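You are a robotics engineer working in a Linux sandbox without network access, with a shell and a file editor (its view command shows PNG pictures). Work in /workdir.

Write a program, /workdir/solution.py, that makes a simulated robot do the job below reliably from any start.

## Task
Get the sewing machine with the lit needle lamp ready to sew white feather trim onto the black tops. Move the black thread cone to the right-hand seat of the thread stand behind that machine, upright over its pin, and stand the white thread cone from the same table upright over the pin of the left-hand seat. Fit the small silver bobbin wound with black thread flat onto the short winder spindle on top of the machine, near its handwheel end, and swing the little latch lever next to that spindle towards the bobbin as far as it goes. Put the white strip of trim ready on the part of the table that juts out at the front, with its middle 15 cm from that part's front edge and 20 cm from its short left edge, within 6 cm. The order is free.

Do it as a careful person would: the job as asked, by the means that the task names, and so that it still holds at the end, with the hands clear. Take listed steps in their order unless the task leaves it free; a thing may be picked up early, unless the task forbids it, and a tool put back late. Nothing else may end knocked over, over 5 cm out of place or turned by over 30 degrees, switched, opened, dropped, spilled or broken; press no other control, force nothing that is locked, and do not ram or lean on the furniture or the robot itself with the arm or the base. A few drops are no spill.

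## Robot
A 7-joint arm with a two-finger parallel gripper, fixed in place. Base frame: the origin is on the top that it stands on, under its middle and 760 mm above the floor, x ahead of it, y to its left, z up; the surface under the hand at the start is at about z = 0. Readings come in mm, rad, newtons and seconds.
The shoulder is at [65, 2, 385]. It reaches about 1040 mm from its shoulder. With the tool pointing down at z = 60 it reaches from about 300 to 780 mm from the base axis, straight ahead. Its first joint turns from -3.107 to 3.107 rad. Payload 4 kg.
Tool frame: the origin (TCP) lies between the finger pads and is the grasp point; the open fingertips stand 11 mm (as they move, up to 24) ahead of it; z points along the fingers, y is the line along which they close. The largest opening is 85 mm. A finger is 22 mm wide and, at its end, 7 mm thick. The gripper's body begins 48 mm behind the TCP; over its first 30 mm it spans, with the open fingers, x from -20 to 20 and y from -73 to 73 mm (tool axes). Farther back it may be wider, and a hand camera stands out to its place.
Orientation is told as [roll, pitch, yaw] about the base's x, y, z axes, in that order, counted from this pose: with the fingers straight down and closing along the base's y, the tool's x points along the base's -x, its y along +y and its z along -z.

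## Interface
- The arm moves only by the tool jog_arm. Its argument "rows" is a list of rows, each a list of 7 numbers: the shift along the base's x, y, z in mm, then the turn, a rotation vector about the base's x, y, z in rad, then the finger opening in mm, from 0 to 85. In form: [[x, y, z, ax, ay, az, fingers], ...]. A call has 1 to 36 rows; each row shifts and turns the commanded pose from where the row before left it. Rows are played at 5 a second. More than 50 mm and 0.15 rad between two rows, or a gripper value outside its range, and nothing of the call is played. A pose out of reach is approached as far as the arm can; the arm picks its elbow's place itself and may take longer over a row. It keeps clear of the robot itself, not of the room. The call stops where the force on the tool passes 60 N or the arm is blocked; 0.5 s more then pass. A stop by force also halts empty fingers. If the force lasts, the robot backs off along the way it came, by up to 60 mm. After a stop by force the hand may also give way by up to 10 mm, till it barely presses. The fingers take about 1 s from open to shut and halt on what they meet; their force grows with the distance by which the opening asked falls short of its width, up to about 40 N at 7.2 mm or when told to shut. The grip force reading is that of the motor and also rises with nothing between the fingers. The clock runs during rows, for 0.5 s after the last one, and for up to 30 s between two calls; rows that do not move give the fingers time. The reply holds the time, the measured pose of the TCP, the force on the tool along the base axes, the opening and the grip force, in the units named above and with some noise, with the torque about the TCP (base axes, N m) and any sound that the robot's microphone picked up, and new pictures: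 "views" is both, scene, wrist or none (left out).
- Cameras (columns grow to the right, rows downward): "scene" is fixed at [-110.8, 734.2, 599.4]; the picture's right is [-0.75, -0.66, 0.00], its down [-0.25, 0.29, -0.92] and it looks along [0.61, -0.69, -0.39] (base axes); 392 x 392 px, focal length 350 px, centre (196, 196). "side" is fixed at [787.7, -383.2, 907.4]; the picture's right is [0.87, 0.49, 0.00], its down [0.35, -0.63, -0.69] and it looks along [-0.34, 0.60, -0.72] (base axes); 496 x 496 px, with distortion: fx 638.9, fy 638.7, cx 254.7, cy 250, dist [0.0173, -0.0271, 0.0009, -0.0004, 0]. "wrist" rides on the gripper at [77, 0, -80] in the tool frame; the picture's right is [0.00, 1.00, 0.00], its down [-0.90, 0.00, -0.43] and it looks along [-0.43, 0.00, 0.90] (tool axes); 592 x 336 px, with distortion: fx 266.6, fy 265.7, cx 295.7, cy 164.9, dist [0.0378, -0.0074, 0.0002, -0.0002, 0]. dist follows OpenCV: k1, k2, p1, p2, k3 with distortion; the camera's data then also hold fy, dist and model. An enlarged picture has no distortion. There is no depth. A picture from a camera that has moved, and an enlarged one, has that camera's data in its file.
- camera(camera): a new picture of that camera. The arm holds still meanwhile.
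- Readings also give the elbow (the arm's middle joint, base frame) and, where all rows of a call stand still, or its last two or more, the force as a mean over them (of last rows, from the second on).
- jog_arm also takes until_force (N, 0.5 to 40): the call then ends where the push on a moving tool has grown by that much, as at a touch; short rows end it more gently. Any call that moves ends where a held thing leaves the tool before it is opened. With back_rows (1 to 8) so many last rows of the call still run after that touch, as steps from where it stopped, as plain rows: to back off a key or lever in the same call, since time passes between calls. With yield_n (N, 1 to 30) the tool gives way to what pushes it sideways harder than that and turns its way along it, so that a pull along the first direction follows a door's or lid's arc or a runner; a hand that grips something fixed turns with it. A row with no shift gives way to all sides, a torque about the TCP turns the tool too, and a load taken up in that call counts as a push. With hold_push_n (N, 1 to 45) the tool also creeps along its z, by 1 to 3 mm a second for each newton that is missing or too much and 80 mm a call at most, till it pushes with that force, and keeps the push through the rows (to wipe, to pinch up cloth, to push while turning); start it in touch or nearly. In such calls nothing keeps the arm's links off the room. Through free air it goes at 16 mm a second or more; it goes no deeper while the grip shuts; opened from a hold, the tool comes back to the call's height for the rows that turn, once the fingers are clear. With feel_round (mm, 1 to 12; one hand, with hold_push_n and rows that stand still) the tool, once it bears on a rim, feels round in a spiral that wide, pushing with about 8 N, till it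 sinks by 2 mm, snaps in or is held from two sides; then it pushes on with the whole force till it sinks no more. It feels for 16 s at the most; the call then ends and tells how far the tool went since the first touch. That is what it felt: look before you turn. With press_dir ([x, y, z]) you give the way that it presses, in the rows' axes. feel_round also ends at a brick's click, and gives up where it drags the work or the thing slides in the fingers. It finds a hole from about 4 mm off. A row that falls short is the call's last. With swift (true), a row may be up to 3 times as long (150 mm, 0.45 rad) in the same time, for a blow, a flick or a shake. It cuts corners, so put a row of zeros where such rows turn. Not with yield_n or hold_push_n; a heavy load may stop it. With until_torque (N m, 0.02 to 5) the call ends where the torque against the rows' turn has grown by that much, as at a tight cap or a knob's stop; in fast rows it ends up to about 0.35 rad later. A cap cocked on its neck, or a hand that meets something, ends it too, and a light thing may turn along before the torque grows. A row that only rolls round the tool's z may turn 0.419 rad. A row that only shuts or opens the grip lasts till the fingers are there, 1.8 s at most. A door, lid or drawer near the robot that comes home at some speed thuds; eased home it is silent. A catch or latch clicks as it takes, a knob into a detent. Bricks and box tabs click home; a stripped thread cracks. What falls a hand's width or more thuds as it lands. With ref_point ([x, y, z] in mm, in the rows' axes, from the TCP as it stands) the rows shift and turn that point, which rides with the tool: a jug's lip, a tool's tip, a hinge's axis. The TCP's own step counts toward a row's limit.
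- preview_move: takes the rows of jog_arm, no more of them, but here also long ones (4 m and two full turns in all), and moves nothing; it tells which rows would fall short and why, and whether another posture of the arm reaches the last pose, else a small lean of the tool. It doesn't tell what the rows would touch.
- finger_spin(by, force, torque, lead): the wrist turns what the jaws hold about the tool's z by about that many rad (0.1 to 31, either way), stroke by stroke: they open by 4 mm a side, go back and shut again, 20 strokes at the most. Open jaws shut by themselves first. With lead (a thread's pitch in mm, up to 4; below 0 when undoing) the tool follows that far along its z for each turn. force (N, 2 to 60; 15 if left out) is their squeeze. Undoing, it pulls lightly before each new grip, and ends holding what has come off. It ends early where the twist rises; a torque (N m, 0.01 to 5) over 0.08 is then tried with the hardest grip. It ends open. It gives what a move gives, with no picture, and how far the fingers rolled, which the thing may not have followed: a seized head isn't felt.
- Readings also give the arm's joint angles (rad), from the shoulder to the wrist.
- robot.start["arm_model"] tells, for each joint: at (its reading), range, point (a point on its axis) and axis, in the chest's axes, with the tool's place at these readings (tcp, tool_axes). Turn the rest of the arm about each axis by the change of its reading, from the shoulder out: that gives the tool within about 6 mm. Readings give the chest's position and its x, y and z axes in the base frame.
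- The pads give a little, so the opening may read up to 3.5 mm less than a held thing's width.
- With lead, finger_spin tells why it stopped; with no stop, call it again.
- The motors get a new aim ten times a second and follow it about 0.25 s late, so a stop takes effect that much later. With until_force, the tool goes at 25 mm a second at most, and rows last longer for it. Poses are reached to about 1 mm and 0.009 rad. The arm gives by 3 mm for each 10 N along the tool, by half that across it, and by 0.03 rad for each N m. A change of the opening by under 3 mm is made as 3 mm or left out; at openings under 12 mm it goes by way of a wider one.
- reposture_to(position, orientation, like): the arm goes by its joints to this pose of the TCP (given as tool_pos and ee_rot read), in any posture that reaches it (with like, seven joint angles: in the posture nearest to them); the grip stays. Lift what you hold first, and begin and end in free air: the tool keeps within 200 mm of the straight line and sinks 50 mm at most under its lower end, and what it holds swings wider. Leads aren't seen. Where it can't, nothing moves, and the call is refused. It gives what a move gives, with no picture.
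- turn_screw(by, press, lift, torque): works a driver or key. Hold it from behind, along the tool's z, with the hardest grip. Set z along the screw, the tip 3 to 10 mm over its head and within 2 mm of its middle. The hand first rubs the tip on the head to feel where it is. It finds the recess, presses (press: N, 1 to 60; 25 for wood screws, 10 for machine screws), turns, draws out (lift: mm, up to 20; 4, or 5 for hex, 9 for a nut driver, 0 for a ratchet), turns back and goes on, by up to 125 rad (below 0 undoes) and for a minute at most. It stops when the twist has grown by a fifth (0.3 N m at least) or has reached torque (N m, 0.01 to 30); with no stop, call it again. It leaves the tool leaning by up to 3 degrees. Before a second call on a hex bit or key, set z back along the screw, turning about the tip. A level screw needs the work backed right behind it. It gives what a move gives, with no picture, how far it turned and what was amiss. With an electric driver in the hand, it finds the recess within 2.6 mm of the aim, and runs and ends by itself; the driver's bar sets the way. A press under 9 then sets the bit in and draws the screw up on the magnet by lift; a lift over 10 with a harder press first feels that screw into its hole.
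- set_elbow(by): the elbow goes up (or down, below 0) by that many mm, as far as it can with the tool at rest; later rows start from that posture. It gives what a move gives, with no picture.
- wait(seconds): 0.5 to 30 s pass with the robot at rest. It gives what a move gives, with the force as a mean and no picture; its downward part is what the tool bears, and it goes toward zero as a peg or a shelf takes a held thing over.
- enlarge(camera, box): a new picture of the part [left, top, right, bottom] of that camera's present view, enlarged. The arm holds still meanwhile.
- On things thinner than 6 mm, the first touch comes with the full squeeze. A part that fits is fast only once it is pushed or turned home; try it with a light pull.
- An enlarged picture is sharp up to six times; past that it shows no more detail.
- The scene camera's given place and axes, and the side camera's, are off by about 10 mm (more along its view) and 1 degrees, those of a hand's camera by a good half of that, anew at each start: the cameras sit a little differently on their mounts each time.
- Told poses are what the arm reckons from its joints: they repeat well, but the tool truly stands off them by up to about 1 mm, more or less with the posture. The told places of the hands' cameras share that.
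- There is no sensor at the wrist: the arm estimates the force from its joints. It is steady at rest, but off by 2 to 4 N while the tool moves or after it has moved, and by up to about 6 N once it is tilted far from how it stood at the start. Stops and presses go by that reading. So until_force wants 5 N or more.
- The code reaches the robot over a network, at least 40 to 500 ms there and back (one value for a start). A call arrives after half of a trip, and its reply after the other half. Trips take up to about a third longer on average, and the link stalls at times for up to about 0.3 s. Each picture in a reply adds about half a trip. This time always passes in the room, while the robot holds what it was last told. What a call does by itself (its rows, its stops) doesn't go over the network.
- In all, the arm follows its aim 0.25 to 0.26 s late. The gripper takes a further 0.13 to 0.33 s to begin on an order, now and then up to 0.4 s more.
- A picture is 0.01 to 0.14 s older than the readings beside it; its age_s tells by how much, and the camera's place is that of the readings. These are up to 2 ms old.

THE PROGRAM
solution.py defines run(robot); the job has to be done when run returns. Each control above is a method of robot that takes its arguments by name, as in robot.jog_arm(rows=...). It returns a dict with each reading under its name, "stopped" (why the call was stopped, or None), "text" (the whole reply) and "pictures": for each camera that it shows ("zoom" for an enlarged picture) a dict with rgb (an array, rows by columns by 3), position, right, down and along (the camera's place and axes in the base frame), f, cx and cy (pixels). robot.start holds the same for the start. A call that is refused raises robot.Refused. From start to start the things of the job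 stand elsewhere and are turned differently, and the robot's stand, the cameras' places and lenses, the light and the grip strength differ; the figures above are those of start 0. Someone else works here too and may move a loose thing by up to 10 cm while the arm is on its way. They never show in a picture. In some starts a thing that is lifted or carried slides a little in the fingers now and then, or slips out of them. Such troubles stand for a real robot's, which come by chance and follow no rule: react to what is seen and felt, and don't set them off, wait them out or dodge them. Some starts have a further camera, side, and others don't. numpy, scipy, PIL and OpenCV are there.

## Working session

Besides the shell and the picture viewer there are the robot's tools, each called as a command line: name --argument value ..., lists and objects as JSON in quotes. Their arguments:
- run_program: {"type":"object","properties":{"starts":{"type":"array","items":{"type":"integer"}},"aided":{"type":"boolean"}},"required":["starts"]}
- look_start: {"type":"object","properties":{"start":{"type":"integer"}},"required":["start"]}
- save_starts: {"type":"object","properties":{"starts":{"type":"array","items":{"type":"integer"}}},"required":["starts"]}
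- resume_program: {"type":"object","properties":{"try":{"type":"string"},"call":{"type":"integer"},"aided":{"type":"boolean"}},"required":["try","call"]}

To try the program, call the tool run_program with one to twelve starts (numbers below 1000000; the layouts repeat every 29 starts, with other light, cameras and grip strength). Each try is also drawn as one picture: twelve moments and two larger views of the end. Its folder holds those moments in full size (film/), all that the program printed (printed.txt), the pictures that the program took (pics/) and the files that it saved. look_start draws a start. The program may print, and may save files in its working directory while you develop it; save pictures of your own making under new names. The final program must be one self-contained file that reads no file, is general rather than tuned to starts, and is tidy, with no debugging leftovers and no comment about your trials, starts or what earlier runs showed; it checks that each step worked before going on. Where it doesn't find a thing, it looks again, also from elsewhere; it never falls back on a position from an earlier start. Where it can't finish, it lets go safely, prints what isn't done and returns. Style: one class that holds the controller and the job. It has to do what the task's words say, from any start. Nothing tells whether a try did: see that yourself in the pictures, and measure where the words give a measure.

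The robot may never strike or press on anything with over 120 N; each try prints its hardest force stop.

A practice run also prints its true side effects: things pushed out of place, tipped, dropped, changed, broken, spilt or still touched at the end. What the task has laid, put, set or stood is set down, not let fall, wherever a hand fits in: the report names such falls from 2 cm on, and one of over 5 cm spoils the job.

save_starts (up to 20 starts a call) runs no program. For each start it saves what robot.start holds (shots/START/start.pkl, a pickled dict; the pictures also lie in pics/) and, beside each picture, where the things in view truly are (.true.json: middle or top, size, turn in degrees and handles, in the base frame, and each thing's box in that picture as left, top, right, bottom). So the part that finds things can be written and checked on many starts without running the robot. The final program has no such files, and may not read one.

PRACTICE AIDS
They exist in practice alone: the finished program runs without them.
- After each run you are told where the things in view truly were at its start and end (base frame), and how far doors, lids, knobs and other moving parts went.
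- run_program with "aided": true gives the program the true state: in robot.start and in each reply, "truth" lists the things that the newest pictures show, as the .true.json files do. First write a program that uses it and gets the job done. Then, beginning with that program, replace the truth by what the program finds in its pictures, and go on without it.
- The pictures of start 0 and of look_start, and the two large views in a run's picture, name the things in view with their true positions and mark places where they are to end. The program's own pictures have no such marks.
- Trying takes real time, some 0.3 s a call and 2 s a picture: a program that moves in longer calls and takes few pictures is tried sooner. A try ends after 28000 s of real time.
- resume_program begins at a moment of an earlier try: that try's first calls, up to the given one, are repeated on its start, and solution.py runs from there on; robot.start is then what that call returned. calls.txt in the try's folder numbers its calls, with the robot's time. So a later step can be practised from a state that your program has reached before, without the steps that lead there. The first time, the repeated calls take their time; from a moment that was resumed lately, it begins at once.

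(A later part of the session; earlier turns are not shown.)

run_program --starts '[41,1,2,4,6,7]' --aided true

```text
start 41: the program ran to its end; ended at 125 s after 78 calls; force stops 0; side effects: none; picture: runs/011_start41/film.png
truly, at the start (base frame, mm): thread cone middle [689.0, -3.0, 318.0], turned -135.0 degrees; thread stand second seat top [548.0, -102.0, 260.0], turned -135.0 degrees; thread cone middle [242.0, 315.0, 58.0], turned -76.0 degrees; thread stand first seat top [689.0, -3.0, 260.0], turned -135.0 degrees; bobbin middle [356.0, 363.0, 5.0], turned 18.0 degrees; winder spindle top [612.0, 237.0, 226.0], turned -135.0 degrees; bobbin winder latch middle [593.0, 212.0, 233.0], turned to 0.0 degrees (shut 0.0, open 26.0); feather trim middle [177.0, 106.0, 1.0], its own corners [[78.0, 186.0, 1.0], [261.0, 11.0, 2.0], [279.0, 35.0, 1.0], [101.0, 206.0, 1.0]], 100% lying open; sewing table front strip top [99.0, 85.0, 0.0], turned -135.0 degrees; handwheel middle [511.0, 137.0, 150.0], turned to 0.0 degrees (shut 0.0, open 360.0)
truly, at the end (base frame, mm): thread cone middle [549.0, -101.0, 318.0], turned -135.0 degrees; thread stand second seat top [548.0, -102.0, 260.0], turned -135.0 degrees; thread cone middle [690.0, -3.0, 318.0], turned -75.0 degrees; thread stand first seat top [689.0, -3.0, 260.0], turned -135.0 degrees; bobbin middle [446.0, 342.0, 5.0], turned 8.0 degrees; winder spindle top [612.0, 237.0, 226.0], turned -135.0 degrees; bobbin winder latch middle [593.0, 212.0, 233.0], turned to 0.0 degrees (shut 0.0, open 26.0); feather trim middle [177.0, 106.0, 1.0], its own corners [[78.0, 186.0, 1.0], [261.0, 11.0, 2.0], [279.0, 35.0, 1.0], [101.0, 206.0, 1.0]], 100% lying open; sewing table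 front strip top [99.0, 85.0, 0.0], turned -135.0 degrees; reverse lever middle [517.0, 262.0, 56.0], turned to -0.0 degrees (shut 0.0, open 24.0); power switch middle [525.0, 242.0, 176.0], turned to 14.0 degrees (shut -14.0, open 14.0); stitch length dial middle [546.0, 260.0, 98.0], turned to 0.0 degrees (shut -90.0, open 90.0); needle lamp button middle [550.0, 265.0, 176.0], slid to -0.0 (shut 0.0, open 3.0); sew button middle [570.0, 285.0, 176.0], slid to -0.0 (shut 0.0, open 3.0); handwheel middle [511.0, 137.0, 150.0], turned to 0.0 degrees (shut 0.0, open 360.0); winder spindle middle [612.0, 237.0, 225.0], turned to 0.0 degrees (shut 0.0, open 360.0)
truly, parts that move: bobbin winder latch turns from 0 (shut) to 26 (open) degrees: 0 at the start, 0 to 0 on the way, 0 at the end; handwheel turns from 0 (shut) to 360 (open) degrees: 0 at the start, 0 to 0 on the way, 0 at the end; power switch turns from -14 (shut) to 14 (open) degrees: 14 at the start, 14 to 14 on the way, 14 at the end; winder spindle turns from 0 (shut) to 360 (open) degrees: 0 at the start, 0 to 0 on the way, 0 at the end; needle lamp button slides from 0 (shut) to 3 (open) mm: -0 at the start, -0 to -0 on the way, -0 at the end; sew button slides from 0 (shut) to 3 (open) mm: -0 at the start, -0 to -0 on the way, -0 at the end; stitch length dial turns from -90 (shut) to 90 (open) degrees: 0 at the start, 0 to 0 on the way, 0 at the end; reverse lever turns from 0 (shut) to 24 (open) degrees: -0 at the start, -0 to -0 on the way, -0 at the end
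([689.0, -3.0, 318.0], 0), ([242.0, 315.0, 58.0], 0)] []
blk grip t 55.6 p [688.4, -3.2, 340.8] w 55.6 stop  [([690.0, -3.0, 318.0], 0), ([242.0, 315.0, 58.0], 0)] []
blk lift t 57.8 p [689.0, -3.1, 411.9] w 55.6 stop  [([691.0, -3.0, 389.0], 0), ([242.0, 315.0, 58.0], 0)] []
blk up t 59.2 p [617.1, 67.3, 412.2] w 55.6 stop  [([619.0, 67.0, 389.0], 1), ([242.0, 315.0, 58.0], 0)] []
blk over t 61.1 p [478.1, -31.4, 412.4] w 55.6 stop  [([480.0, -31.0, 389.0], 0), ([242.0, 315.0, 58.0], 0)] []
blk over t 63.6 p [547.8, -100.8, 411.3] w 55.6 stop  [([550.0, -101.0, 388.0], 0), ([242.0, 315.0, 58.0], 0)] []
  keys {'stopped in row 26': "the force on the tool changed by as much as was asked; the commanded pose now lies on the row's line, as far along as the tool got"}
blk down t 69.8 p [547.8, -100.9, 340.9] w 55.6 stop stopped in row 26: the force on the tool changed by as much  [([550.0, -101.0, 318.0], 0), ([242.0, 315.0, 58.0], 0)] []
wh at t 82.5 p [241.5, 314.5, 81.1] w 82.0 stop  [([549.0, -101.0, 318.0], 0), ([242.0, 315.0, 58.0], 0)] []
wh grip t 85.8 p [241.2, 314.8, 81.2] w 55.2 stop  [([549.0, -101.0, 318.0], 0), ([241.0, 316.0, 58.0], 0)] []
wh lift t 87.8 p [242.0, 314.8, 152.3] w 55.2 stop  [([549.0, -101.0, 318.0], 0), ([242.0, 315.0, 129.0], 0)] []
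wh up t 90.2 p [242.2, 315.2, 412.8] w 55.2 stop  [([549.0, -101.0, 318.0], 0), ([242.0, 316.0, 389.0], 0)] []
wh over t 94.1 p [618.4, 67.5, 410.2] w 55.2 stop  [([549.0, -101.0, 318.0], 0), ([620.0, 68.0, 387.0], 0)] []
wh over t 95.9 p [689.0, -2.8, 412.7] w 55.2 stop  [([549.0, -101.0, 318.0], 0), ([690.0, -3.0, 390.0], 0)] []
  keys {'stopped in row 27': "the force on the tool changed by as much as was asked; the commanded pose now lies on the row's line, as far along as the tool got"}
wh down t 102.5 p [688.8, -2.9, 340.8] w 55.2 stop stopped in row 27: the force on the tool changed by as much  [([549.0, -101.0, 318.0], 0), ([690.0, -3.0, 318.0], 0)] []
  keys {'stopped in row 12': "the force on the tool changed by as much as was asked; the commanded pose now lies on the row's line, as far along as the tool got"}
touch t 117.0 p [352.9, 366.4, 24.5] w 36.4 stop stopped in row 12: the force on the tool changed by as much  [([446.0, 342.0, 5.0], 0)] []
grip t 119.6 p [352.5, 366.0, 26.2] w 0.0 stop  [([446.0, 342.0, 5.0], 0)] []
bob lift t 120.9 p [345.5, 373.5, 66.8] w 0.0 stop  [([446.0, 342.0, 5.0], 0)] []
LOST bob
after t 122.6 p [345.5, 373.5, 66.5] w 0.0 stop  [([446.0, 342.0, 5.0], 0)] []

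start 1: the program ran to its end; ended at 179 s after 118 calls; force stops 0; side effects: none; picture: runs/011_start1/film.png
truly, at the start (base frame, mm): thread cone middle [725.0, 32.0, 318.0], turned -135.0 degrees; thread stand second seat top [583.0, -67.0, 260.0], turned -135.0 degrees; thread cone middle [320.0, 383.0, 58.0], turned -109.0 degrees; thread stand first seat top [725.0, 32.0, 260.0], turned -135.0 degrees; bobbin middle [486.0, 301.0, 5.0], turned -51.0 degrees; winder spindle top [647.0, 272.0, 226.0], turned -135.0 degrees; bobbin winder latch middle [629.0, 248.0, 233.0], turned to 0.0 degrees (shut 0.0, open 26.0); feather trim middle [212.0, 141.0, 1.0], its own corners [[114.0, 222.0, 1.0], [296.0, 46.0, 2.0], [315.0, 70.0, 1.0], [137.0, 241.0, 1.0]], 100% lying open; sewing table front strip top [134.0, 120.0, 0.0], turned -135.0 degrees
truly, at the end (base frame, mm): thread cone middle [583.0, -68.0, 318.0], turned -134.0 degrees; thread stand second seat top [583.0, -67.0, 260.0], turned -135.0 degrees; thread cone middle [725.0, 32.0, 318.0], turned -109.0 degrees; thread stand first seat top [725.0, 32.0, 260.0], turned -135.0 degrees; bobbin middle [647.0, 273.0, 231.0], turned 42.0 degrees; winder spindle top [647.0, 272.0, 226.0], turned -135.0 degrees; bobbin winder latch middle [635.0, 251.0, 233.0], turned to 26.0 degrees (shut 0.0, open 26.0); feather trim middle [212.0, 141.0, 1.0], its own corners [[114.0, 222.0, 1.0], [296.0, 46.0, 2.0], [315.0, 70.0, 1.0], [137.0, 241.0, 1.0]], 100% lying open; sewing table front strip top [134.0, 120.0, 0.0], turned -135.0 degrees; power switch middle [561.0, 277.0, 176.0], turned to 14.0 degrees (shut -14.0, open 14.0); needle lamp button middle [585.0, 300.0, 176.0],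 slid to -0.0 (shut 0.0, open 3.0); winder spindle middle [647.0, 272.0, 225.0], turned to 0.2 degrees (shut 0.0, open 360.0); sew button middle [606.0, 321.0, 176.0], slid to -0.0 (shut 0.0, open 3.0); handwheel middle [547.0, 172.0, 150.0], turned to 0.0 degrees (shut 0.0, open 360.0); stitch length dial middle [582.0, 295.0, 98.0], turned to 0.0 degrees (shut -90.0, open 90.0); reverse lever middle [552.0, 297.0, 56.0], turned to -0.0 degrees (shut 0.0, open 24.0)
truly, parts that move: bobbin winder latch turns from 0 (shut) to 26 (open) degrees: 0 at the start, 0 to 26 on the way, 26 at the end; power switch turns from -14 (shut) to 14 (open) degrees: 14 at the start, 14 to 14 on the way, 14 at the end; winder spindle turns from 0 (shut) to 360 (open) degrees: 0 at the start, 0 to 0.3 on the way, 0.2 at the end; needle lamp button slides from 0 (shut) to 3 (open) mm: -0 at the start, -0 to -0 on the way, -0 at the end; handwheel turns from 0 (shut) to 360 (open) degrees: 0 at the start, 0 to 0 on the way, 0 at the end; sew button slides from 0 (shut) to 3 (open) mm: -0 at the start, -0 to -0 on the way, -0 at the end; stitch length dial turns from -90 (shut) to 90 (open) degrees: 0 at the start, 0 to 0 on the way, 0 at the end; reverse lever turns from 0 (shut) to 24 (open) degrees: -0 at the start, -0 to -0 on the way, -0 at the end
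 t 160.6 p [145.7, 212.8, 119.6] rot [0.0, -0.388, -2.36] F [0.0, -1.9, -1.0] T [0.26, 0.05, 0.01] w 36.4 gf 0.2 stop None q [1.297, 0.698, 0.342, 2.231, -0.473, 0.691, 0.227] el [139.0, 260.1, 705.9]
pinch t 161.4 p [145.9, 212.8, 118.5] rot [0.0, -0.388, -2.36] F [0.7, -1.6, -1.2] T [0.18, 0.14, -0.02] w 36.4 gf 0.1 stop None q [1.295, 0.702, 0.34, 2.231, -0.475, 0.688, 0.229] el [140.0, 261.0, 705.1]
lift t 162.6 p [146.0, 212.6, 133.6] w 0.0 stop  [([212.0, 141.0, 1.0], None), ([366.0, 100.0, 1.0], None)] []
drag t 165.2 p [265.4, 286.2, 134.1] w 0.0 stop  [([212.0, 141.0, 1.0], None), ([366.0, 100.0, 1.0], None)] []
drag t 167.3 p [356.6, 364.0, 132.9] w 0.0 stop  [([212.0, 141.0, 1.0], None), ([366.0, 100.0, 1.0], None)] []
drag t 169.3 p [441.1, 420.6, 134.4] w 0.0 stop  [([212.0, 141.0, 1.0], None)] []
drag t 171.0 p [508.7, 459.8, 132.6] w 0.0 stop  [([212.0, 141.0, 1.0], None), ([695.0, 411.0, 2.0], None)] []
[([212.0, 141.0, 1.0], 1.0, 2.0)] [441.59285 392.23735   0.     ]

start 2: the program ran to its end; ended at 107 s after 80 calls; force stops 0; side effects: cone white tipped; cone white was dropped, not set down; picture: runs/011_start2/film.png
truly, at the start (base frame, mm): thread cone middle [725.0, 32.0, 318.0], turned -135.0 degrees; thread stand second seat top [583.0, -67.0, 260.0], turned -135.0 degrees; thread cone middle [335.0, 345.0, 58.0], turned -144.0 degrees; thread stand first seat top [725.0, 32.0, 260.0], turned -135.0 degrees; bobbin middle [469.0, 345.0, 5.0], turned 52.0 degrees; winder spindle top [647.0, 272.0, 226.0], turned -135.0 degrees; bobbin winder latch middle [629.0, 248.0, 233.0], turned to 0.0 degrees (shut 0.0, open 26.0); feather trim middle [212.0, 141.0, 1.0], its own corners [[114.0, 222.0, 1.0], [296.0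, 46.0, 2.0], [315.0, 70.0, 1.0], [137.0, 241.0, 1.0]], 100% lying open; sewing table front strip top [134.0, 120.0, 0.0], turned -135.0 degrees; power switch middle [561.0, 277.0, 176.0], turned to 14.0 degrees (shut -14.0, open 14.0); winder spindle middle [647.0, 272.0, 225.0], turned to 0.0 degrees (shut 0.0, open 360.0); handwheel middle [547.0, 172.0, 150.0], turned to 0.0 degrees (shut 0.0, open 360.0); needle lamp button middle [585.0, 300.0, 176.0], slid to -0.0 (shut 0.0, open 3.0); sew button middle [606.0, 321.0, 176.0], slid to -0.0 (shut 0.0, open 3.0); stitch length dial middle [582.0, 295.0, 98.0], turned to 0.0 degrees (shut -90.0, open 90.0)
truly, at the end (base frame, mm): 
truly, parts that move: bobbin winder latch turns from 0 (shut) to 26 (open) degrees: 0 at the start, 0 to 0 on the way, 0 at the end; power switch turns from -14 (shut) to 14 (open) degrees: 14 at the start, 14 to 14 on the way, 14 at the end; winder spindle turns from 0 (shut) to 360 (open) degrees: 0 at the start, 0 to 0 on the way, 0 at the end; handwheel turns from 0 (shut) to 360 (open) degrees: 0 at the start, 0 to 0 on the way, 0 at the end; needle lamp button slides from 0 (shut) to 3 (open) mm: -0 at the start, -0 to -0 on the way, -0 at the end; sew button slides from 0 (shut) to 3 (open) mm: -0 at the start, -0 to -0 on the way, -0 at the end; stitch length dial turns from -90 (shut) to 90 (open) degrees: 0 at the start, 0 to 0 on the way, 0 at the end; reverse lever turns from 0 (shut) to 24 (open) degrees: -0 at the start, -0 to -0 on the way, -0 at the end
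[653.0, 105.0, 388.0], 1), ([335.0, 345.0, 58.0], 0)] []
blk over t 46.1 p [513.0, 4.0, 412.3] w 55.5 stop  [([512.0, 5.0, 389.0], 0), ([335.0, 345.0, 58.0], 0)] []
blk over t 47.9 p [583.2, -68.0, 410.8] w 55.5 stop  [([582.0, -67.0, 387.0], 1), ([335.0, 345.0, 58.0], 0)] []
  keys {'stopped in row 26': "the force on the tool changed by as much as was asked; the commanded pose now lies on the row's line, as far along as the tool got"}
blk down t 54.0 p [583.3, -68.2, 341.6] w 55.5 stop stopped in row 26: the force on the tool changed by as much  [([582.0, -67.0, 318.0], 1), ([335.0, 345.0, 58.0], 0)] []
wh at t 66.3 p [335.5, 344.8, 80.6] w 81.9 stop  [([583.0, -66.0, 318.0], 0), ([335.0, 345.0, 58.0], 0)] []
wh grip t 68.5 p [335.1, 344.2, 80.4] w 55.2 stop  [([583.0, -66.0, 318.0], 0), ([335.0, 344.0, 58.0], 0)] []
wh lift t 70.4 p [335.7, 345.2, 152.4] w 55.2 stop  [([583.0, -66.0, 318.0], 0), ([335.0, 345.0, 130.0], 0)] []
wh up t 72.8 p [334.8, 344.9, 411.5] w 55.2 stop  [([583.0, -66.0, 318.0], 0), ([334.0, 345.0, 388.0], 0)] []
wh over t 76.3 p [653.5, 103.6, 411.1] w 53.7 stop  [([583.0, -66.0, 318.0], 0), ([654.0, 104.0, 381.0], 0)] []
wh over t 78.0 p [726.1, 31.3, 416.8] w 53.7 stop  [([583.0, -66.0, 318.0], 0), ([723.0, 35.0, 388.0], 31)] []
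  keys {'stopped in row 5': "the force on the tool changed by as much as was asked; the commanded pose now lies on the row's line, as far along as the tool got"}
wh down t 79.8 p [725.9, 31.1, 412.9] w 53.7 stop stopped in row 5: the force on the tool changed by as much a [([583.0, -66.0, 318.0], 0), ([723.0, 35.0, 385.0], 39)] []
  keys {'stopped in row 12': "the force on the tool changed by as much as was asked; the commanded pose now lies on the row's line, as far along as the tool got"}
touch t 94.3 p [465.9, 347.6, 25.2] w 36.0 stop stopped in row 12: the force on the tool changed by as much  [([469.0, 345.0, 5.0], 0)] []
grip t 97.6 p [465.1, 348.6, 27.3] w 20.7 stop  [([469.0, 345.0, 5.0], 0)] []
bob lift t 99.0 p [457.4, 355.4, 67.4] w 20.7 stop  [([461.0, 351.0, 45.0], 0)] []
bob up t 101.8 p [420.9, 280.3, 340.9] w 20.7 stop  [([425.0, 276.0, 318.0], 0)] []
  keys {'heard': 'thud', 'stopped in row 6': 'the held thing left the tool; the commanded pose is now the measured one'}
bob turn t 103.4 p [420.1, 281.0, 339.4] w 0.0 stop stopped in row 6: the held thing left the tool; the commande [([426.0, 300.0, 12.0], 110)] ['heard: thud']
LOST bob
after t 105.0 p [420.1, 281.0, 339.4] w 0.0 stop  [] []

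start 4: the program ran to its end; ended at 191 s after 118 calls; force stops 0; side effects: cone white tipped; cone white was dropped, not set down; picture: runs/011_start4/film.png
truly, at the start (base frame, mm): thread cone middle [725.0, 32.0, 318.0], turned -135.0 degrees; thread stand second seat top [583.0, -67.0, 260.0], turned -135.0 degrees; thread cone middle [349.0, 339.0, 58.0], turned -93.0 degrees; thread stand first seat top [725.0, 32.0, 260.0], turned -135.0 degrees; bobbin middle [432.0, 387.0, 5.0], turned -128.0 degrees; winder spindle top [647.0, 272.0, 226.0], turned -135.0 degrees; bobbin winder latch middle [629.0, 248.0, 233.0], turned to 0.0 degrees (shut 0.0, open 26.0); feather trim middle [212.0, 141.0, 1.0], its own corners [[114.0, 222.0, 1.0], [296.0, 46.0, 2.0], [315.0, 70.0, 1.0], [137.0, 241.0, 1.0]], 100% lying open; sewing table front strip top [134.0, 120.0, 0.0], turned -135.0 degrees; power switch middle [561.0, 277.0, 176.0], turned to 14.0 degrees (shut -14.0, open 14.0); winder spindle middle [647.0, 272.0, 225.0], turned to 0.0 degrees (shut 0.0, open 360.0); needle lamp button middle [585.0, 300.0, 176.0], slid to -0.0 (shut 0.0, open 3.0); handwheel middle [547.0, 172.0, 150.0], turned to 0.0 degrees (shut 0.0, open 360.0); sew button middle [606.0, 321.0, 176.0], slid to -0.0 (shut 0.0, open 3.0)
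truly, at the end (base frame, mm): thread cone middle [583.0, -67.0, 318.0], turned -135.0 degrees; thread stand second seat top [583.0, -67.0, 260.0], turned -135.0 degrees; thread cone middle [411.0, -157.0, 28.0], turned 24.0 degrees; thread stand first seat top [725.0, 32.0, 260.0], turned -135.0 degrees; bobbin middle [647.0, 272.0, 231.0], turned -35.0 degrees; winder spindle top [647.0, 272.0, 226.0], turned -135.0 degrees; bobbin winder latch middle [635.0, 251.0, 233.0], turned to 26.0 degrees (shut 0.0, open 26.0); feather trim middle [212.0, 141.0, 1.0], its own corners [[114.0, 222.0, 1.0], [296.0, 46.0, 2.0], [315.0, 70.0, 1.0], [137.0, 241.0, 1.0]], 100% lying open; sewing table front strip top [134.0, 120.0, 0.0], turned -135.0 degrees; power switch middle [561.0, 277.0, 176.0], turned to 14.0 degrees (shut -14.0, open 14.0); needle lamp button middle [585.0, 300.0, 176.0], slid to -0.0 (shut 0.0, open 3.0); winder spindle middle [647.0, 272.0, 225.0], turned to -0.4 degrees (shut 0.0, open 360.0); sew button middle [606.0, 321.0, 176.0], slid to -0.0 (shut 0.0, open 3.0); handwheel middle [547.0, 172.0, 150.0], turned to 0.0 degrees (shut 0.0, open 360.0); stitch length dial middle [582.0, 295.0, 98.0], turned to 0.0 degrees (shut -90.0, open 90.0); reverse lever middle [552.0, 297.0, 56.0], turned to -0.0 degrees (shut 0.0, open 24.0)
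truly, parts that move: bobbin winder latch turns from 0 (shut) to 26 (open) degrees: 0 at the start, 0 to 26 on the way, 26 at the end; power switch turns from -14 (shut) to 14 (open) degrees: 14 at the start, 14 to 14 on the way, 14 at the end; winder spindle turns from 0 (shut) to 360 (open) degrees: 0 at the start, -0.9 to 0.2 on the way, -0.4 at the end; needle lamp button slides from 0 (shut) to 3 (open) mm: -0 at the start, -0 to -0 on the way, -0 at the end; handwheel turns from 0 (shut) to 360 (open) degrees: 0 at the start, 0 to 0 on the way, 0 at the end; sew button slides from 0 (shut) to 3 (open) mm: -0 at the start, -0 to -0 on the way, -0 at the end; stitch length dial turns from -90 (shut) to 90 (open) degrees: 0 at the start, 0 to 0 on the way, 0 at the end; reverse lever turns from 0 (shut) to 24 (open) degrees: -0 at the start, -0 to -0 on the way, -0 at the end
p [145.6, 212.7, 120.3] rot [-0.005, -0.386, -2.355] F [0.1, -0.2, 0.4] T [-0.07, 0.16, -0.05] w 36.4 gf 0.0 stop None q [1.276, 0.691, 0.312, 2.231, -0.452, 0.682, 0.208] el [144.1, 257.0, 708.1]
pinch t 171.7 p [145.5, 212.8, 119.3] rot [-0.003, -0.386, -2.355] F [1.4, 0.3, 0.8] T [-0.09, 0.33, -0.02] w 36.4 gf 0.0 stop None q [1.274, 0.695, 0.311, 2.231, -0.454, 0.679, 0.209] el [145.0, 257.0, 707.0]
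lift t 173.1 p [145.4, 212.7, 134.5] w 0.0 stop  [([212.0, 141.0, 1.0], None), ([366.0, 100.0, 1.0], None)] []
drag t 175.8 p [265.4, 285.8, 134.7] w 0.0 stop  [([212.0, 141.0, 1.0], None), ([366.0, 100.0, 1.0], None)] []
drag t 178.3 p [356.2, 364.0, 134.5] w 0.0 stop  [([212.0, 141.0, 1.0], None), ([366.0, 100.0, 1.0], None)] []
drag t 180.4 p [441.3, 420.7, 135.2] w 0.0 stop  [([212.0, 141.0, 1.0], None)] []
drag t 182.4 p [508.1, 459.6, 134.3] w 0.0 stop  [([212.0, 141.0, 1.0], None), ([695.0, 411.0, 2.0], None)] []
[([212.0, 141.0, 1.0], 1.0, 2.0)] [441.59285 392.23735   0.     ]

start 6: the program ran to its end; ended at 213 s after 119 calls; force stops 0; side effects: none; picture: runs/011_start6/film.png
truly, at the start (base frame, mm): thread cone middle [760.0, 67.0, 318.0], turned -135.0 degrees; thread stand second seat top [619.0, -32.0, 260.0], turned -135.0 degrees; thread cone middle [334.0, 360.0, 58.0], turned 165.0 degrees; thread stand first seat top [760.0, 67.0, 260.0], turned -135.0 degrees; bobbin middle [391.0, 453.0, 5.0], turned -109.0 degrees; winder spindle top [682.0, 308.0, 226.0], turned -135.0 degrees; bobbin winder latch middle [664.0, 283.0, 233.0], turned to 0.0 degrees (shut 0.0, open 26.0); feather trim middle [247.0, 177.0, 1.0], its own corners [[149.0, 257.0, 1.0], [332.0, 82.0, 2.0], [350.0, 106.0, 1.0], [172.0, 276.0, 1.0]], 100% lying open; sewing table front strip top [170.0, 156.0, 0.0], turned -135.0 degrees
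truly, at the end (base frame, mm): thread cone middle [619.0, -33.0, 318.0], turned -136.0 degrees; thread stand second seat top [619.0, -32.0, 260.0], turned -135.0 degrees; thread cone middle [759.0, 66.0, 318.0], turned 165.0 degrees; thread stand first seat top [760.0, 67.0, 260.0], turned -135.0 degrees; bobbin middle [682.0, 308.0, 231.0], turned -20.0 degrees; winder spindle top [682.0, 308.0, 226.0], turned -135.0 degrees; bobbin winder latch middle [670.0, 286.0, 233.0], turned to 26.0 degrees (shut 0.0, open 26.0); feather trim middle [544.0, 448.0, 3.0], its own corners [[543.0, 483.0, 2.0], [503.0, 344.0, 1.0], [532.0, 338.0, 1.0], [531.0, 506.0, 7.0]], 85% lying open; sewing table front strip top [170.0, 156.0, 0.0], turned -135.0 degrees; power switch middle [596.0, 312.0, 176.0], turned to 14.0 degrees (shut -14.0, open 14.0); winder spindle middle [682.0, 308.0, 225.0], turned to -437.3 degrees (shut 0.0, open 360.0); handwheel middle [582.0, 207.0, 150.0], turned to 0.0 degrees (shut 0.0, open 360.0); sew button middle [641.0, 356.0, 176.0], slid to -0.0 (shut 0.0, open 3.0); stitch length dial middle [617.0, 331.0, 98.0], turned to 0.0 degrees (shut -90.0, open 90.0); reverse lever middle [588.0, 332.0, 56.0], turned to -0.0 degrees (shut 0.0, open 24.0)
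truly, parts that move: bobbin winder latch turns from 0 (shut) to 26 (open) degrees: 0 at the start, 0 to 26 on the way, 26 at the end; power switch turns from -14 (shut) to 14 (open) degrees: 14 at the start, 14 to 14 on the way, 14 at the end; handwheel turns from 0 (shut) to 360 (open) degrees: 0 at the start, 0 to 0 on the way, 0 at the end; winder spindle turns from 0 (shut) to 360 (open) degrees: 0 at the start, -438.3 to 0 on the way, -437.3 at the end; needle lamp button slides from 0 (shut) to 3 (open) mm: -0 at the start, -0 to -0 on the way, -0 at the end; sew button slides from 0 (shut) to 3 (open) mm: -0 at the start, -0 to -0 on the way, -0 at the end; stitch length dial turns from -90 (shut) to 90 (open) degrees: 0 at the start, 0 to 0 on the way, 0 at the end; reverse lever turns from 0 (shut) to 24 (open) degrees: -0 at the start, -0 to -0 on the way, -0 at the end
mmanded pose now lies on the row's line, as far along as the tool got q [1.168, 0.97, 0.215, 2.03, -0.478, 0.586, 0.23] el [202.1, 318.0, 620.9]
pinch t 193.2 p [187.0, 253.9, 27.7] rot [-0.005, -0.377, -2.354] F [0.1, 3.2, 4.5] T [-0.34, 0.31, 0.12] w 8.1 gf 23.4 stop None q [1.159, 0.967, 0.209, 2.033, -0.48, 0.583, 0.237] el [203.9, 315.9, 623.1]
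lift t 194.2 p [187.0, 252.8, 40.8] w 8.1 stop  [([238.0, 188.0, 4.0], None), ([402.0, 136.0, 1.0], None)] []
drag t 196.7 p [300.4, 322.9, 40.2] w 8.1 stop  [([312.0, 245.0, 4.0], None), ([402.0, 136.0, 1.0], None)] []
drag t 199.3 p [392.6, 399.9, 41.0] w 7.6 stop  [([397.0, 332.0, 5.0], None), ([402.0, 136.0, 1.0], None), ([730.0, 447.0, 2.0], None)] []
drag t 201.5 p [478.2, 455.5, 41.1] w 7.1 stop  [([473.0, 393.0, 5.0], None), ([730.0, 447.0, 2.0], None)] []
drag t 203.4 p [544.1, 496.0, 40.8] w 2.3 stop  [([533.0, 436.0, 5.0], None), ([730.0, 447.0, 2.0], None)] []
[([544.0, 448.0, 3.0], 0.85, 22.0)] [477.59285 428.23735   0.     ]

start 7: the program ran to its end; ended at 52 s after 38 calls; force stops 0; side effects: none; picture: runs/011_start7/film.png
truly, at the start (base frame, mm): thread cone middle [725.0, 32.0, 318.0], turned -135.0 degrees; thread stand second seat top [583.0, -67.0, 260.0], turned -135.0 degrees; thread cone middle [361.0, 337.0, 58.0], turned 49.0 degrees; thread stand first seat top [725.0, 32.0, 260.0], turned -135.0 degrees; bobbin middle [446.0, 318.0, 5.0], turned -64.0 degrees; winder spindle top [647.0, 272.0, 226.0], turned -135.0 degrees; bobbin winder latch middle [629.0, 248.0, 233.0], turned to 0.0 degrees (shut 0.0, open 26.0); feather trim middle [212.0, 141.0, 1.0], its own corners [[114.0, 222.0, 1.0], [296.0, 46.0, 2.0], [315.0, 70.0, 1.0], [137.0, 241.0, 1.0]], 100% lying open; sewing table front strip top [134.0, 120.0, 0.0], turned -135.0 degrees
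truly, at the end (base frame, mm): thread cone middle [725.0, 32.0, 318.0], turned -134.0 degrees; thread stand second seat top [583.0, -67.0, 260.0], turned -135.0 degrees; thread cone middle [361.0, 337.0, 58.0], turned 49.0 degrees; thread stand first seat top [725.0, 32.0, 260.0], turned -135.0 degrees; bobbin middle [446.0, 318.0, 5.0], turned -64.0 degrees; winder spindle top [647.0, 272.0, 226.0], turned -135.0 degrees; bobbin winder latch middle [629.0, 248.0, 233.0], turned to 0.0 degrees (shut 0.0, open 26.0); feather trim middle [212.0, 141.0, 1.0], its own corners [[114.0, 222.0, 1.0], [296.0, 46.0, 2.0], [315.0, 70.0, 1.0], [137.0, 241.0, 1.0]], 100% lying open; sewing table front strip top [134.0, 120.0, 0.0], turned -135.0 degrees; winder spindle middle [647.0, 272.0, 225.0], turned to 0.0 degrees (shut 0.0, open 360.0); handwheel middle [547.0, 172.0, 150.0], turned to 0.0 degrees (shut 0.0, open 360.0); power switch middle [561.0, 277.0, 176.0], turned to 14.0 degrees (shut -14.0, open 14.0); sew button middle [606.0, 321.0, 176.0], slid to -0.0 (shut 0.0, open 3.0)
truly, parts that move: bobbin winder latch turns from 0 (shut) to 26 (open) degrees: 0 at the start, 0 to 0 on the way, 0 at the end; power switch turns from -14 (shut) to 14 (open) degrees: 14 at the start, 14 to 14 on the way, 14 at the end; winder spindle turns from 0 (shut) to 360 (open) degrees: 0 at the start, 0 to 0 on the way, 0 at the end; needle lamp button slides from 0 (shut) to 3 (open) mm: -0 at the start, -0 to -0 on the way, -0 at the end; handwheel turns from 0 (shut) to 360 (open) degrees: 0 at the start, 0 to 0 on the way, 0 at the end; sew button slides from 0 (shut) to 3 (open) mm: -0 at the start, -0 to -0 on the way, -0 at the end; stitch length dial turns from -90 (shut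) to 90 (open) degrees: 0 at the start, 0 to 0 on the way, 0 at the end; reverse lever turns from 0 (shut) to 24 (open) degrees: -0 at the start, -0 to -0 on the way, -0 at the end
cal t 13.9 p [669.2, 248.8, 330.5] rot [0.002, 0.0, -0.787] F [0.0, 0.9, -0.8] T [-0.03, -0.02, 0.09] w 85.2 gf 0.1 stop None q [0.421, 0.953, 0.133, 0.579, -0.11, 1.611, 2.007] el [376.1, 134.9, 628.0]
cal t 16.6 p [708.9, 330.7, 320.0] rot [0.007, -0.361, -0.782] F [0.8, -0.2, -1.3] T [0.16, -0.05, 0.19] w 85.2 gf 0.1 stop None q [0.625, 1.239, 0.332, 0.037, 0.035, 1.78, 1.84] el [386.9, 228.1, 520.0]
cal t 19.6 p [552.6, 229.4, 314.3] rot [0.002, 0.084, -1.571] F [-1.1, 0.1, -1.4] T [0.32, 0.03, -0.18] w 85.2 gf 0.1 stop None q [0.55, 0.604, 0.281, 1.333, -0.255, 1.204, 1.34] el [268.1, 120.9, 729.9]
cal t 22.2 p [588.0, 212.0, 326.2] rot [0.0, 0.264, -2.356] F [-1.4, 0.0, -1.5] T [0.3, -0.19, 0.04] w 85.2 gf 0.1 stop None q [0.599, 0.536, 0.454, 1.478, -0.442, 0.986, 0.77] el [243.1, 117.0, 744.9]
cal t 26.7 p [594.6, 148.9, 350.4] rot [-0.005, -0.176, -0.171] F [-0.2, 0.2, -2.2] T [0.09, -0.04, 0.0] w 85.2 gf 0.0 stop None q [0.342, 0.515, 0.04, 1.367, 0.073, 1.107, 2.634] el [257.0, 64.9, 751.1]
cal t 28.7 p [645.4, 329.5, 306.6] rot [0.0, -0.439, -0.001] F [-0.3, -0.9, -1.6] T [0.22, -0.19, 0.21] w 85.2 gf 0.1 stop None q [0.677, 0.698, 0.096, 1.267, 0.257, 0.833, 2.384] el [273.9, 165.0, 706.9]
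blk at t 44.0 p [724.4, 29.9, 339.4] w 82.3 stop  [([725.0, 32.0, 318.0], 0), ([361.0, 337.0, 58.0], 0)] []
blk grip t 46.5 p [724.7, 30.3, 339.8] w 55.9 stop  [([724.0, 31.0, 318.0], 0), ([361.0, 337.0, 58.0], 0)] []
  keys {'stopped in row 5': 'the held thing left the tool; the commanded pose is now the measured one'}
blk lift t 48.2 p [725.0, 31.2, 400.8] w 37.9 stop stopped in row 5: the held thing left the tool; the commande [([725.0, 32.0, 318.0], 0), ([361.0, 337.0, 58.0], 0)] []
LOST blk
after t 49.9 p [725.1, 31.1, 401.2] w 0.0 stop  [([725.0, 32.0, 318.0], 0), ([361.0, 337.0, 58.0], 0)] []
```

```bash
cd /workdir; ls; ls dev runs; cat dev/base.py
```

```text
__pycache__
dev
pics
runs
shots
solution.py
start0
dev:
a.png
b.png
base.py
e1.py
e2.py
e3.py
e4.py
e5.py
e6.py
g1.py
m_scene_0.png
m_scene_12.png
m_scene_24.png
m_side_0.png
m_side_12.png
m_side_24.png
m_wrist_0.png
m_wrist_12.png
m_wrist_24.png
mm.py
mont.py
tr.py

runs:
002_start1
004_start0
005_start3
006_start3
007_start3
008_start3
009_start1
009_start12
009_start2
009_start4
009_start6
009_start7
010_start12
011_start1
011_start2
011_start4
011_start41
011_start6
011_start7
import numpy as np, cv2, pickle, time
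from scipy.spatial.transform import Rotation as Rot
DOWN=np.diag([-1.,1,-1])
def rz(a): return Rot.from_euler('z',a,degrees=True).as_matrix()
def ry(a): return Rot.from_euler('y',a,degrees=True).as_matrix()
def rx(a): return Rot.from_euler('x',a,degrees=True).as_matrix()
def ori(yaw,pitch=0,roll=0): return rz(yaw)@ry(-pitch)@rx(roll)@DOWN   # pitch>0: fingers point outward
class B:
    def __init__(s,robot):
        s.r=robot; s.upd(robot.start); s.g=robot.start['gripper_width']; s.g=min(85,s.g); s.log=[]
    def upd(s,o):
        s.o=o
        if 'tool_pos' in o:
            s.p=np.array(o['tool_pos'],float); s.R=Rot.from_euler('xyz',o['ee_rot']).as_matrix()@DOWN
        return o
    def show(s,tag=''):
        o=s.o
        print(tag,'t',o.get('clock'),'p',o.get('tool_pos'),'rot',o.get('ee_rot'),'F',o.get('ft_force'),'T',o.get('wrist_torque'),'w',o.get('gripper_width'),'gf',o.get('grasp_force'),'stop',o.get('stopped'),'q',o.get('joint angles'),'el',o.get('elbow'))
    def go(s,p,R=None,g=None,step=40,**k):
        if g is not None: s.g=g
        R=s.R if R is None else R
        d=np.array(p,float)-s.p; w=Rot.from_matrix(R@s.R.T).as_rotvec()
        n=int(max(1,np.ceil(np.linalg.norm(d)/step),np.ceil(np.linalg.norm(w)/0.13)))
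        rows=[[*map(float,d/n),*map(float,w/n),float(s.g)]]*n
        while rows:
            s.upd(s.r.jog_arm(rows=rows[:36],**k)); rows=rows[36:]
            if s.o['stopped']: break
        return s.o
    def grip(s,g):
        s.g=g; return s.upd(s.r.jog_arm(rows=[[0,0,0,0,0,0,g]]*2))
    def pic(s,tag,cam='wrist',box=None):
        o=s.r.camera(camera=cam) if box is None else s.r.enlarge(camera=cam,box=[int(b) for b in box])
        p=list(o['pictures'].values())[0]
        s.log.append(dict(tag=tag,cam=cam,box=box,pic=p,p=s.p,R=s.R,truth=o.get('truth'),w=s.o.get('gripper_width')))
        cv2.imwrite(f'x_{len(s.log)-1:02d}_{tag}.png',p['rgb'][...,::-1])
        return p
    def save(s): pickle.dump(s.log,open('log.pkl','wb'))
def proj(p,X):
    d=np.array(X,float)-p['position']; z=d@p['along']
    return np.array([p['cx']+p['f']*(d@p['right'])/z,p['cy']+p['f']*(d@p['down'])/z])
```

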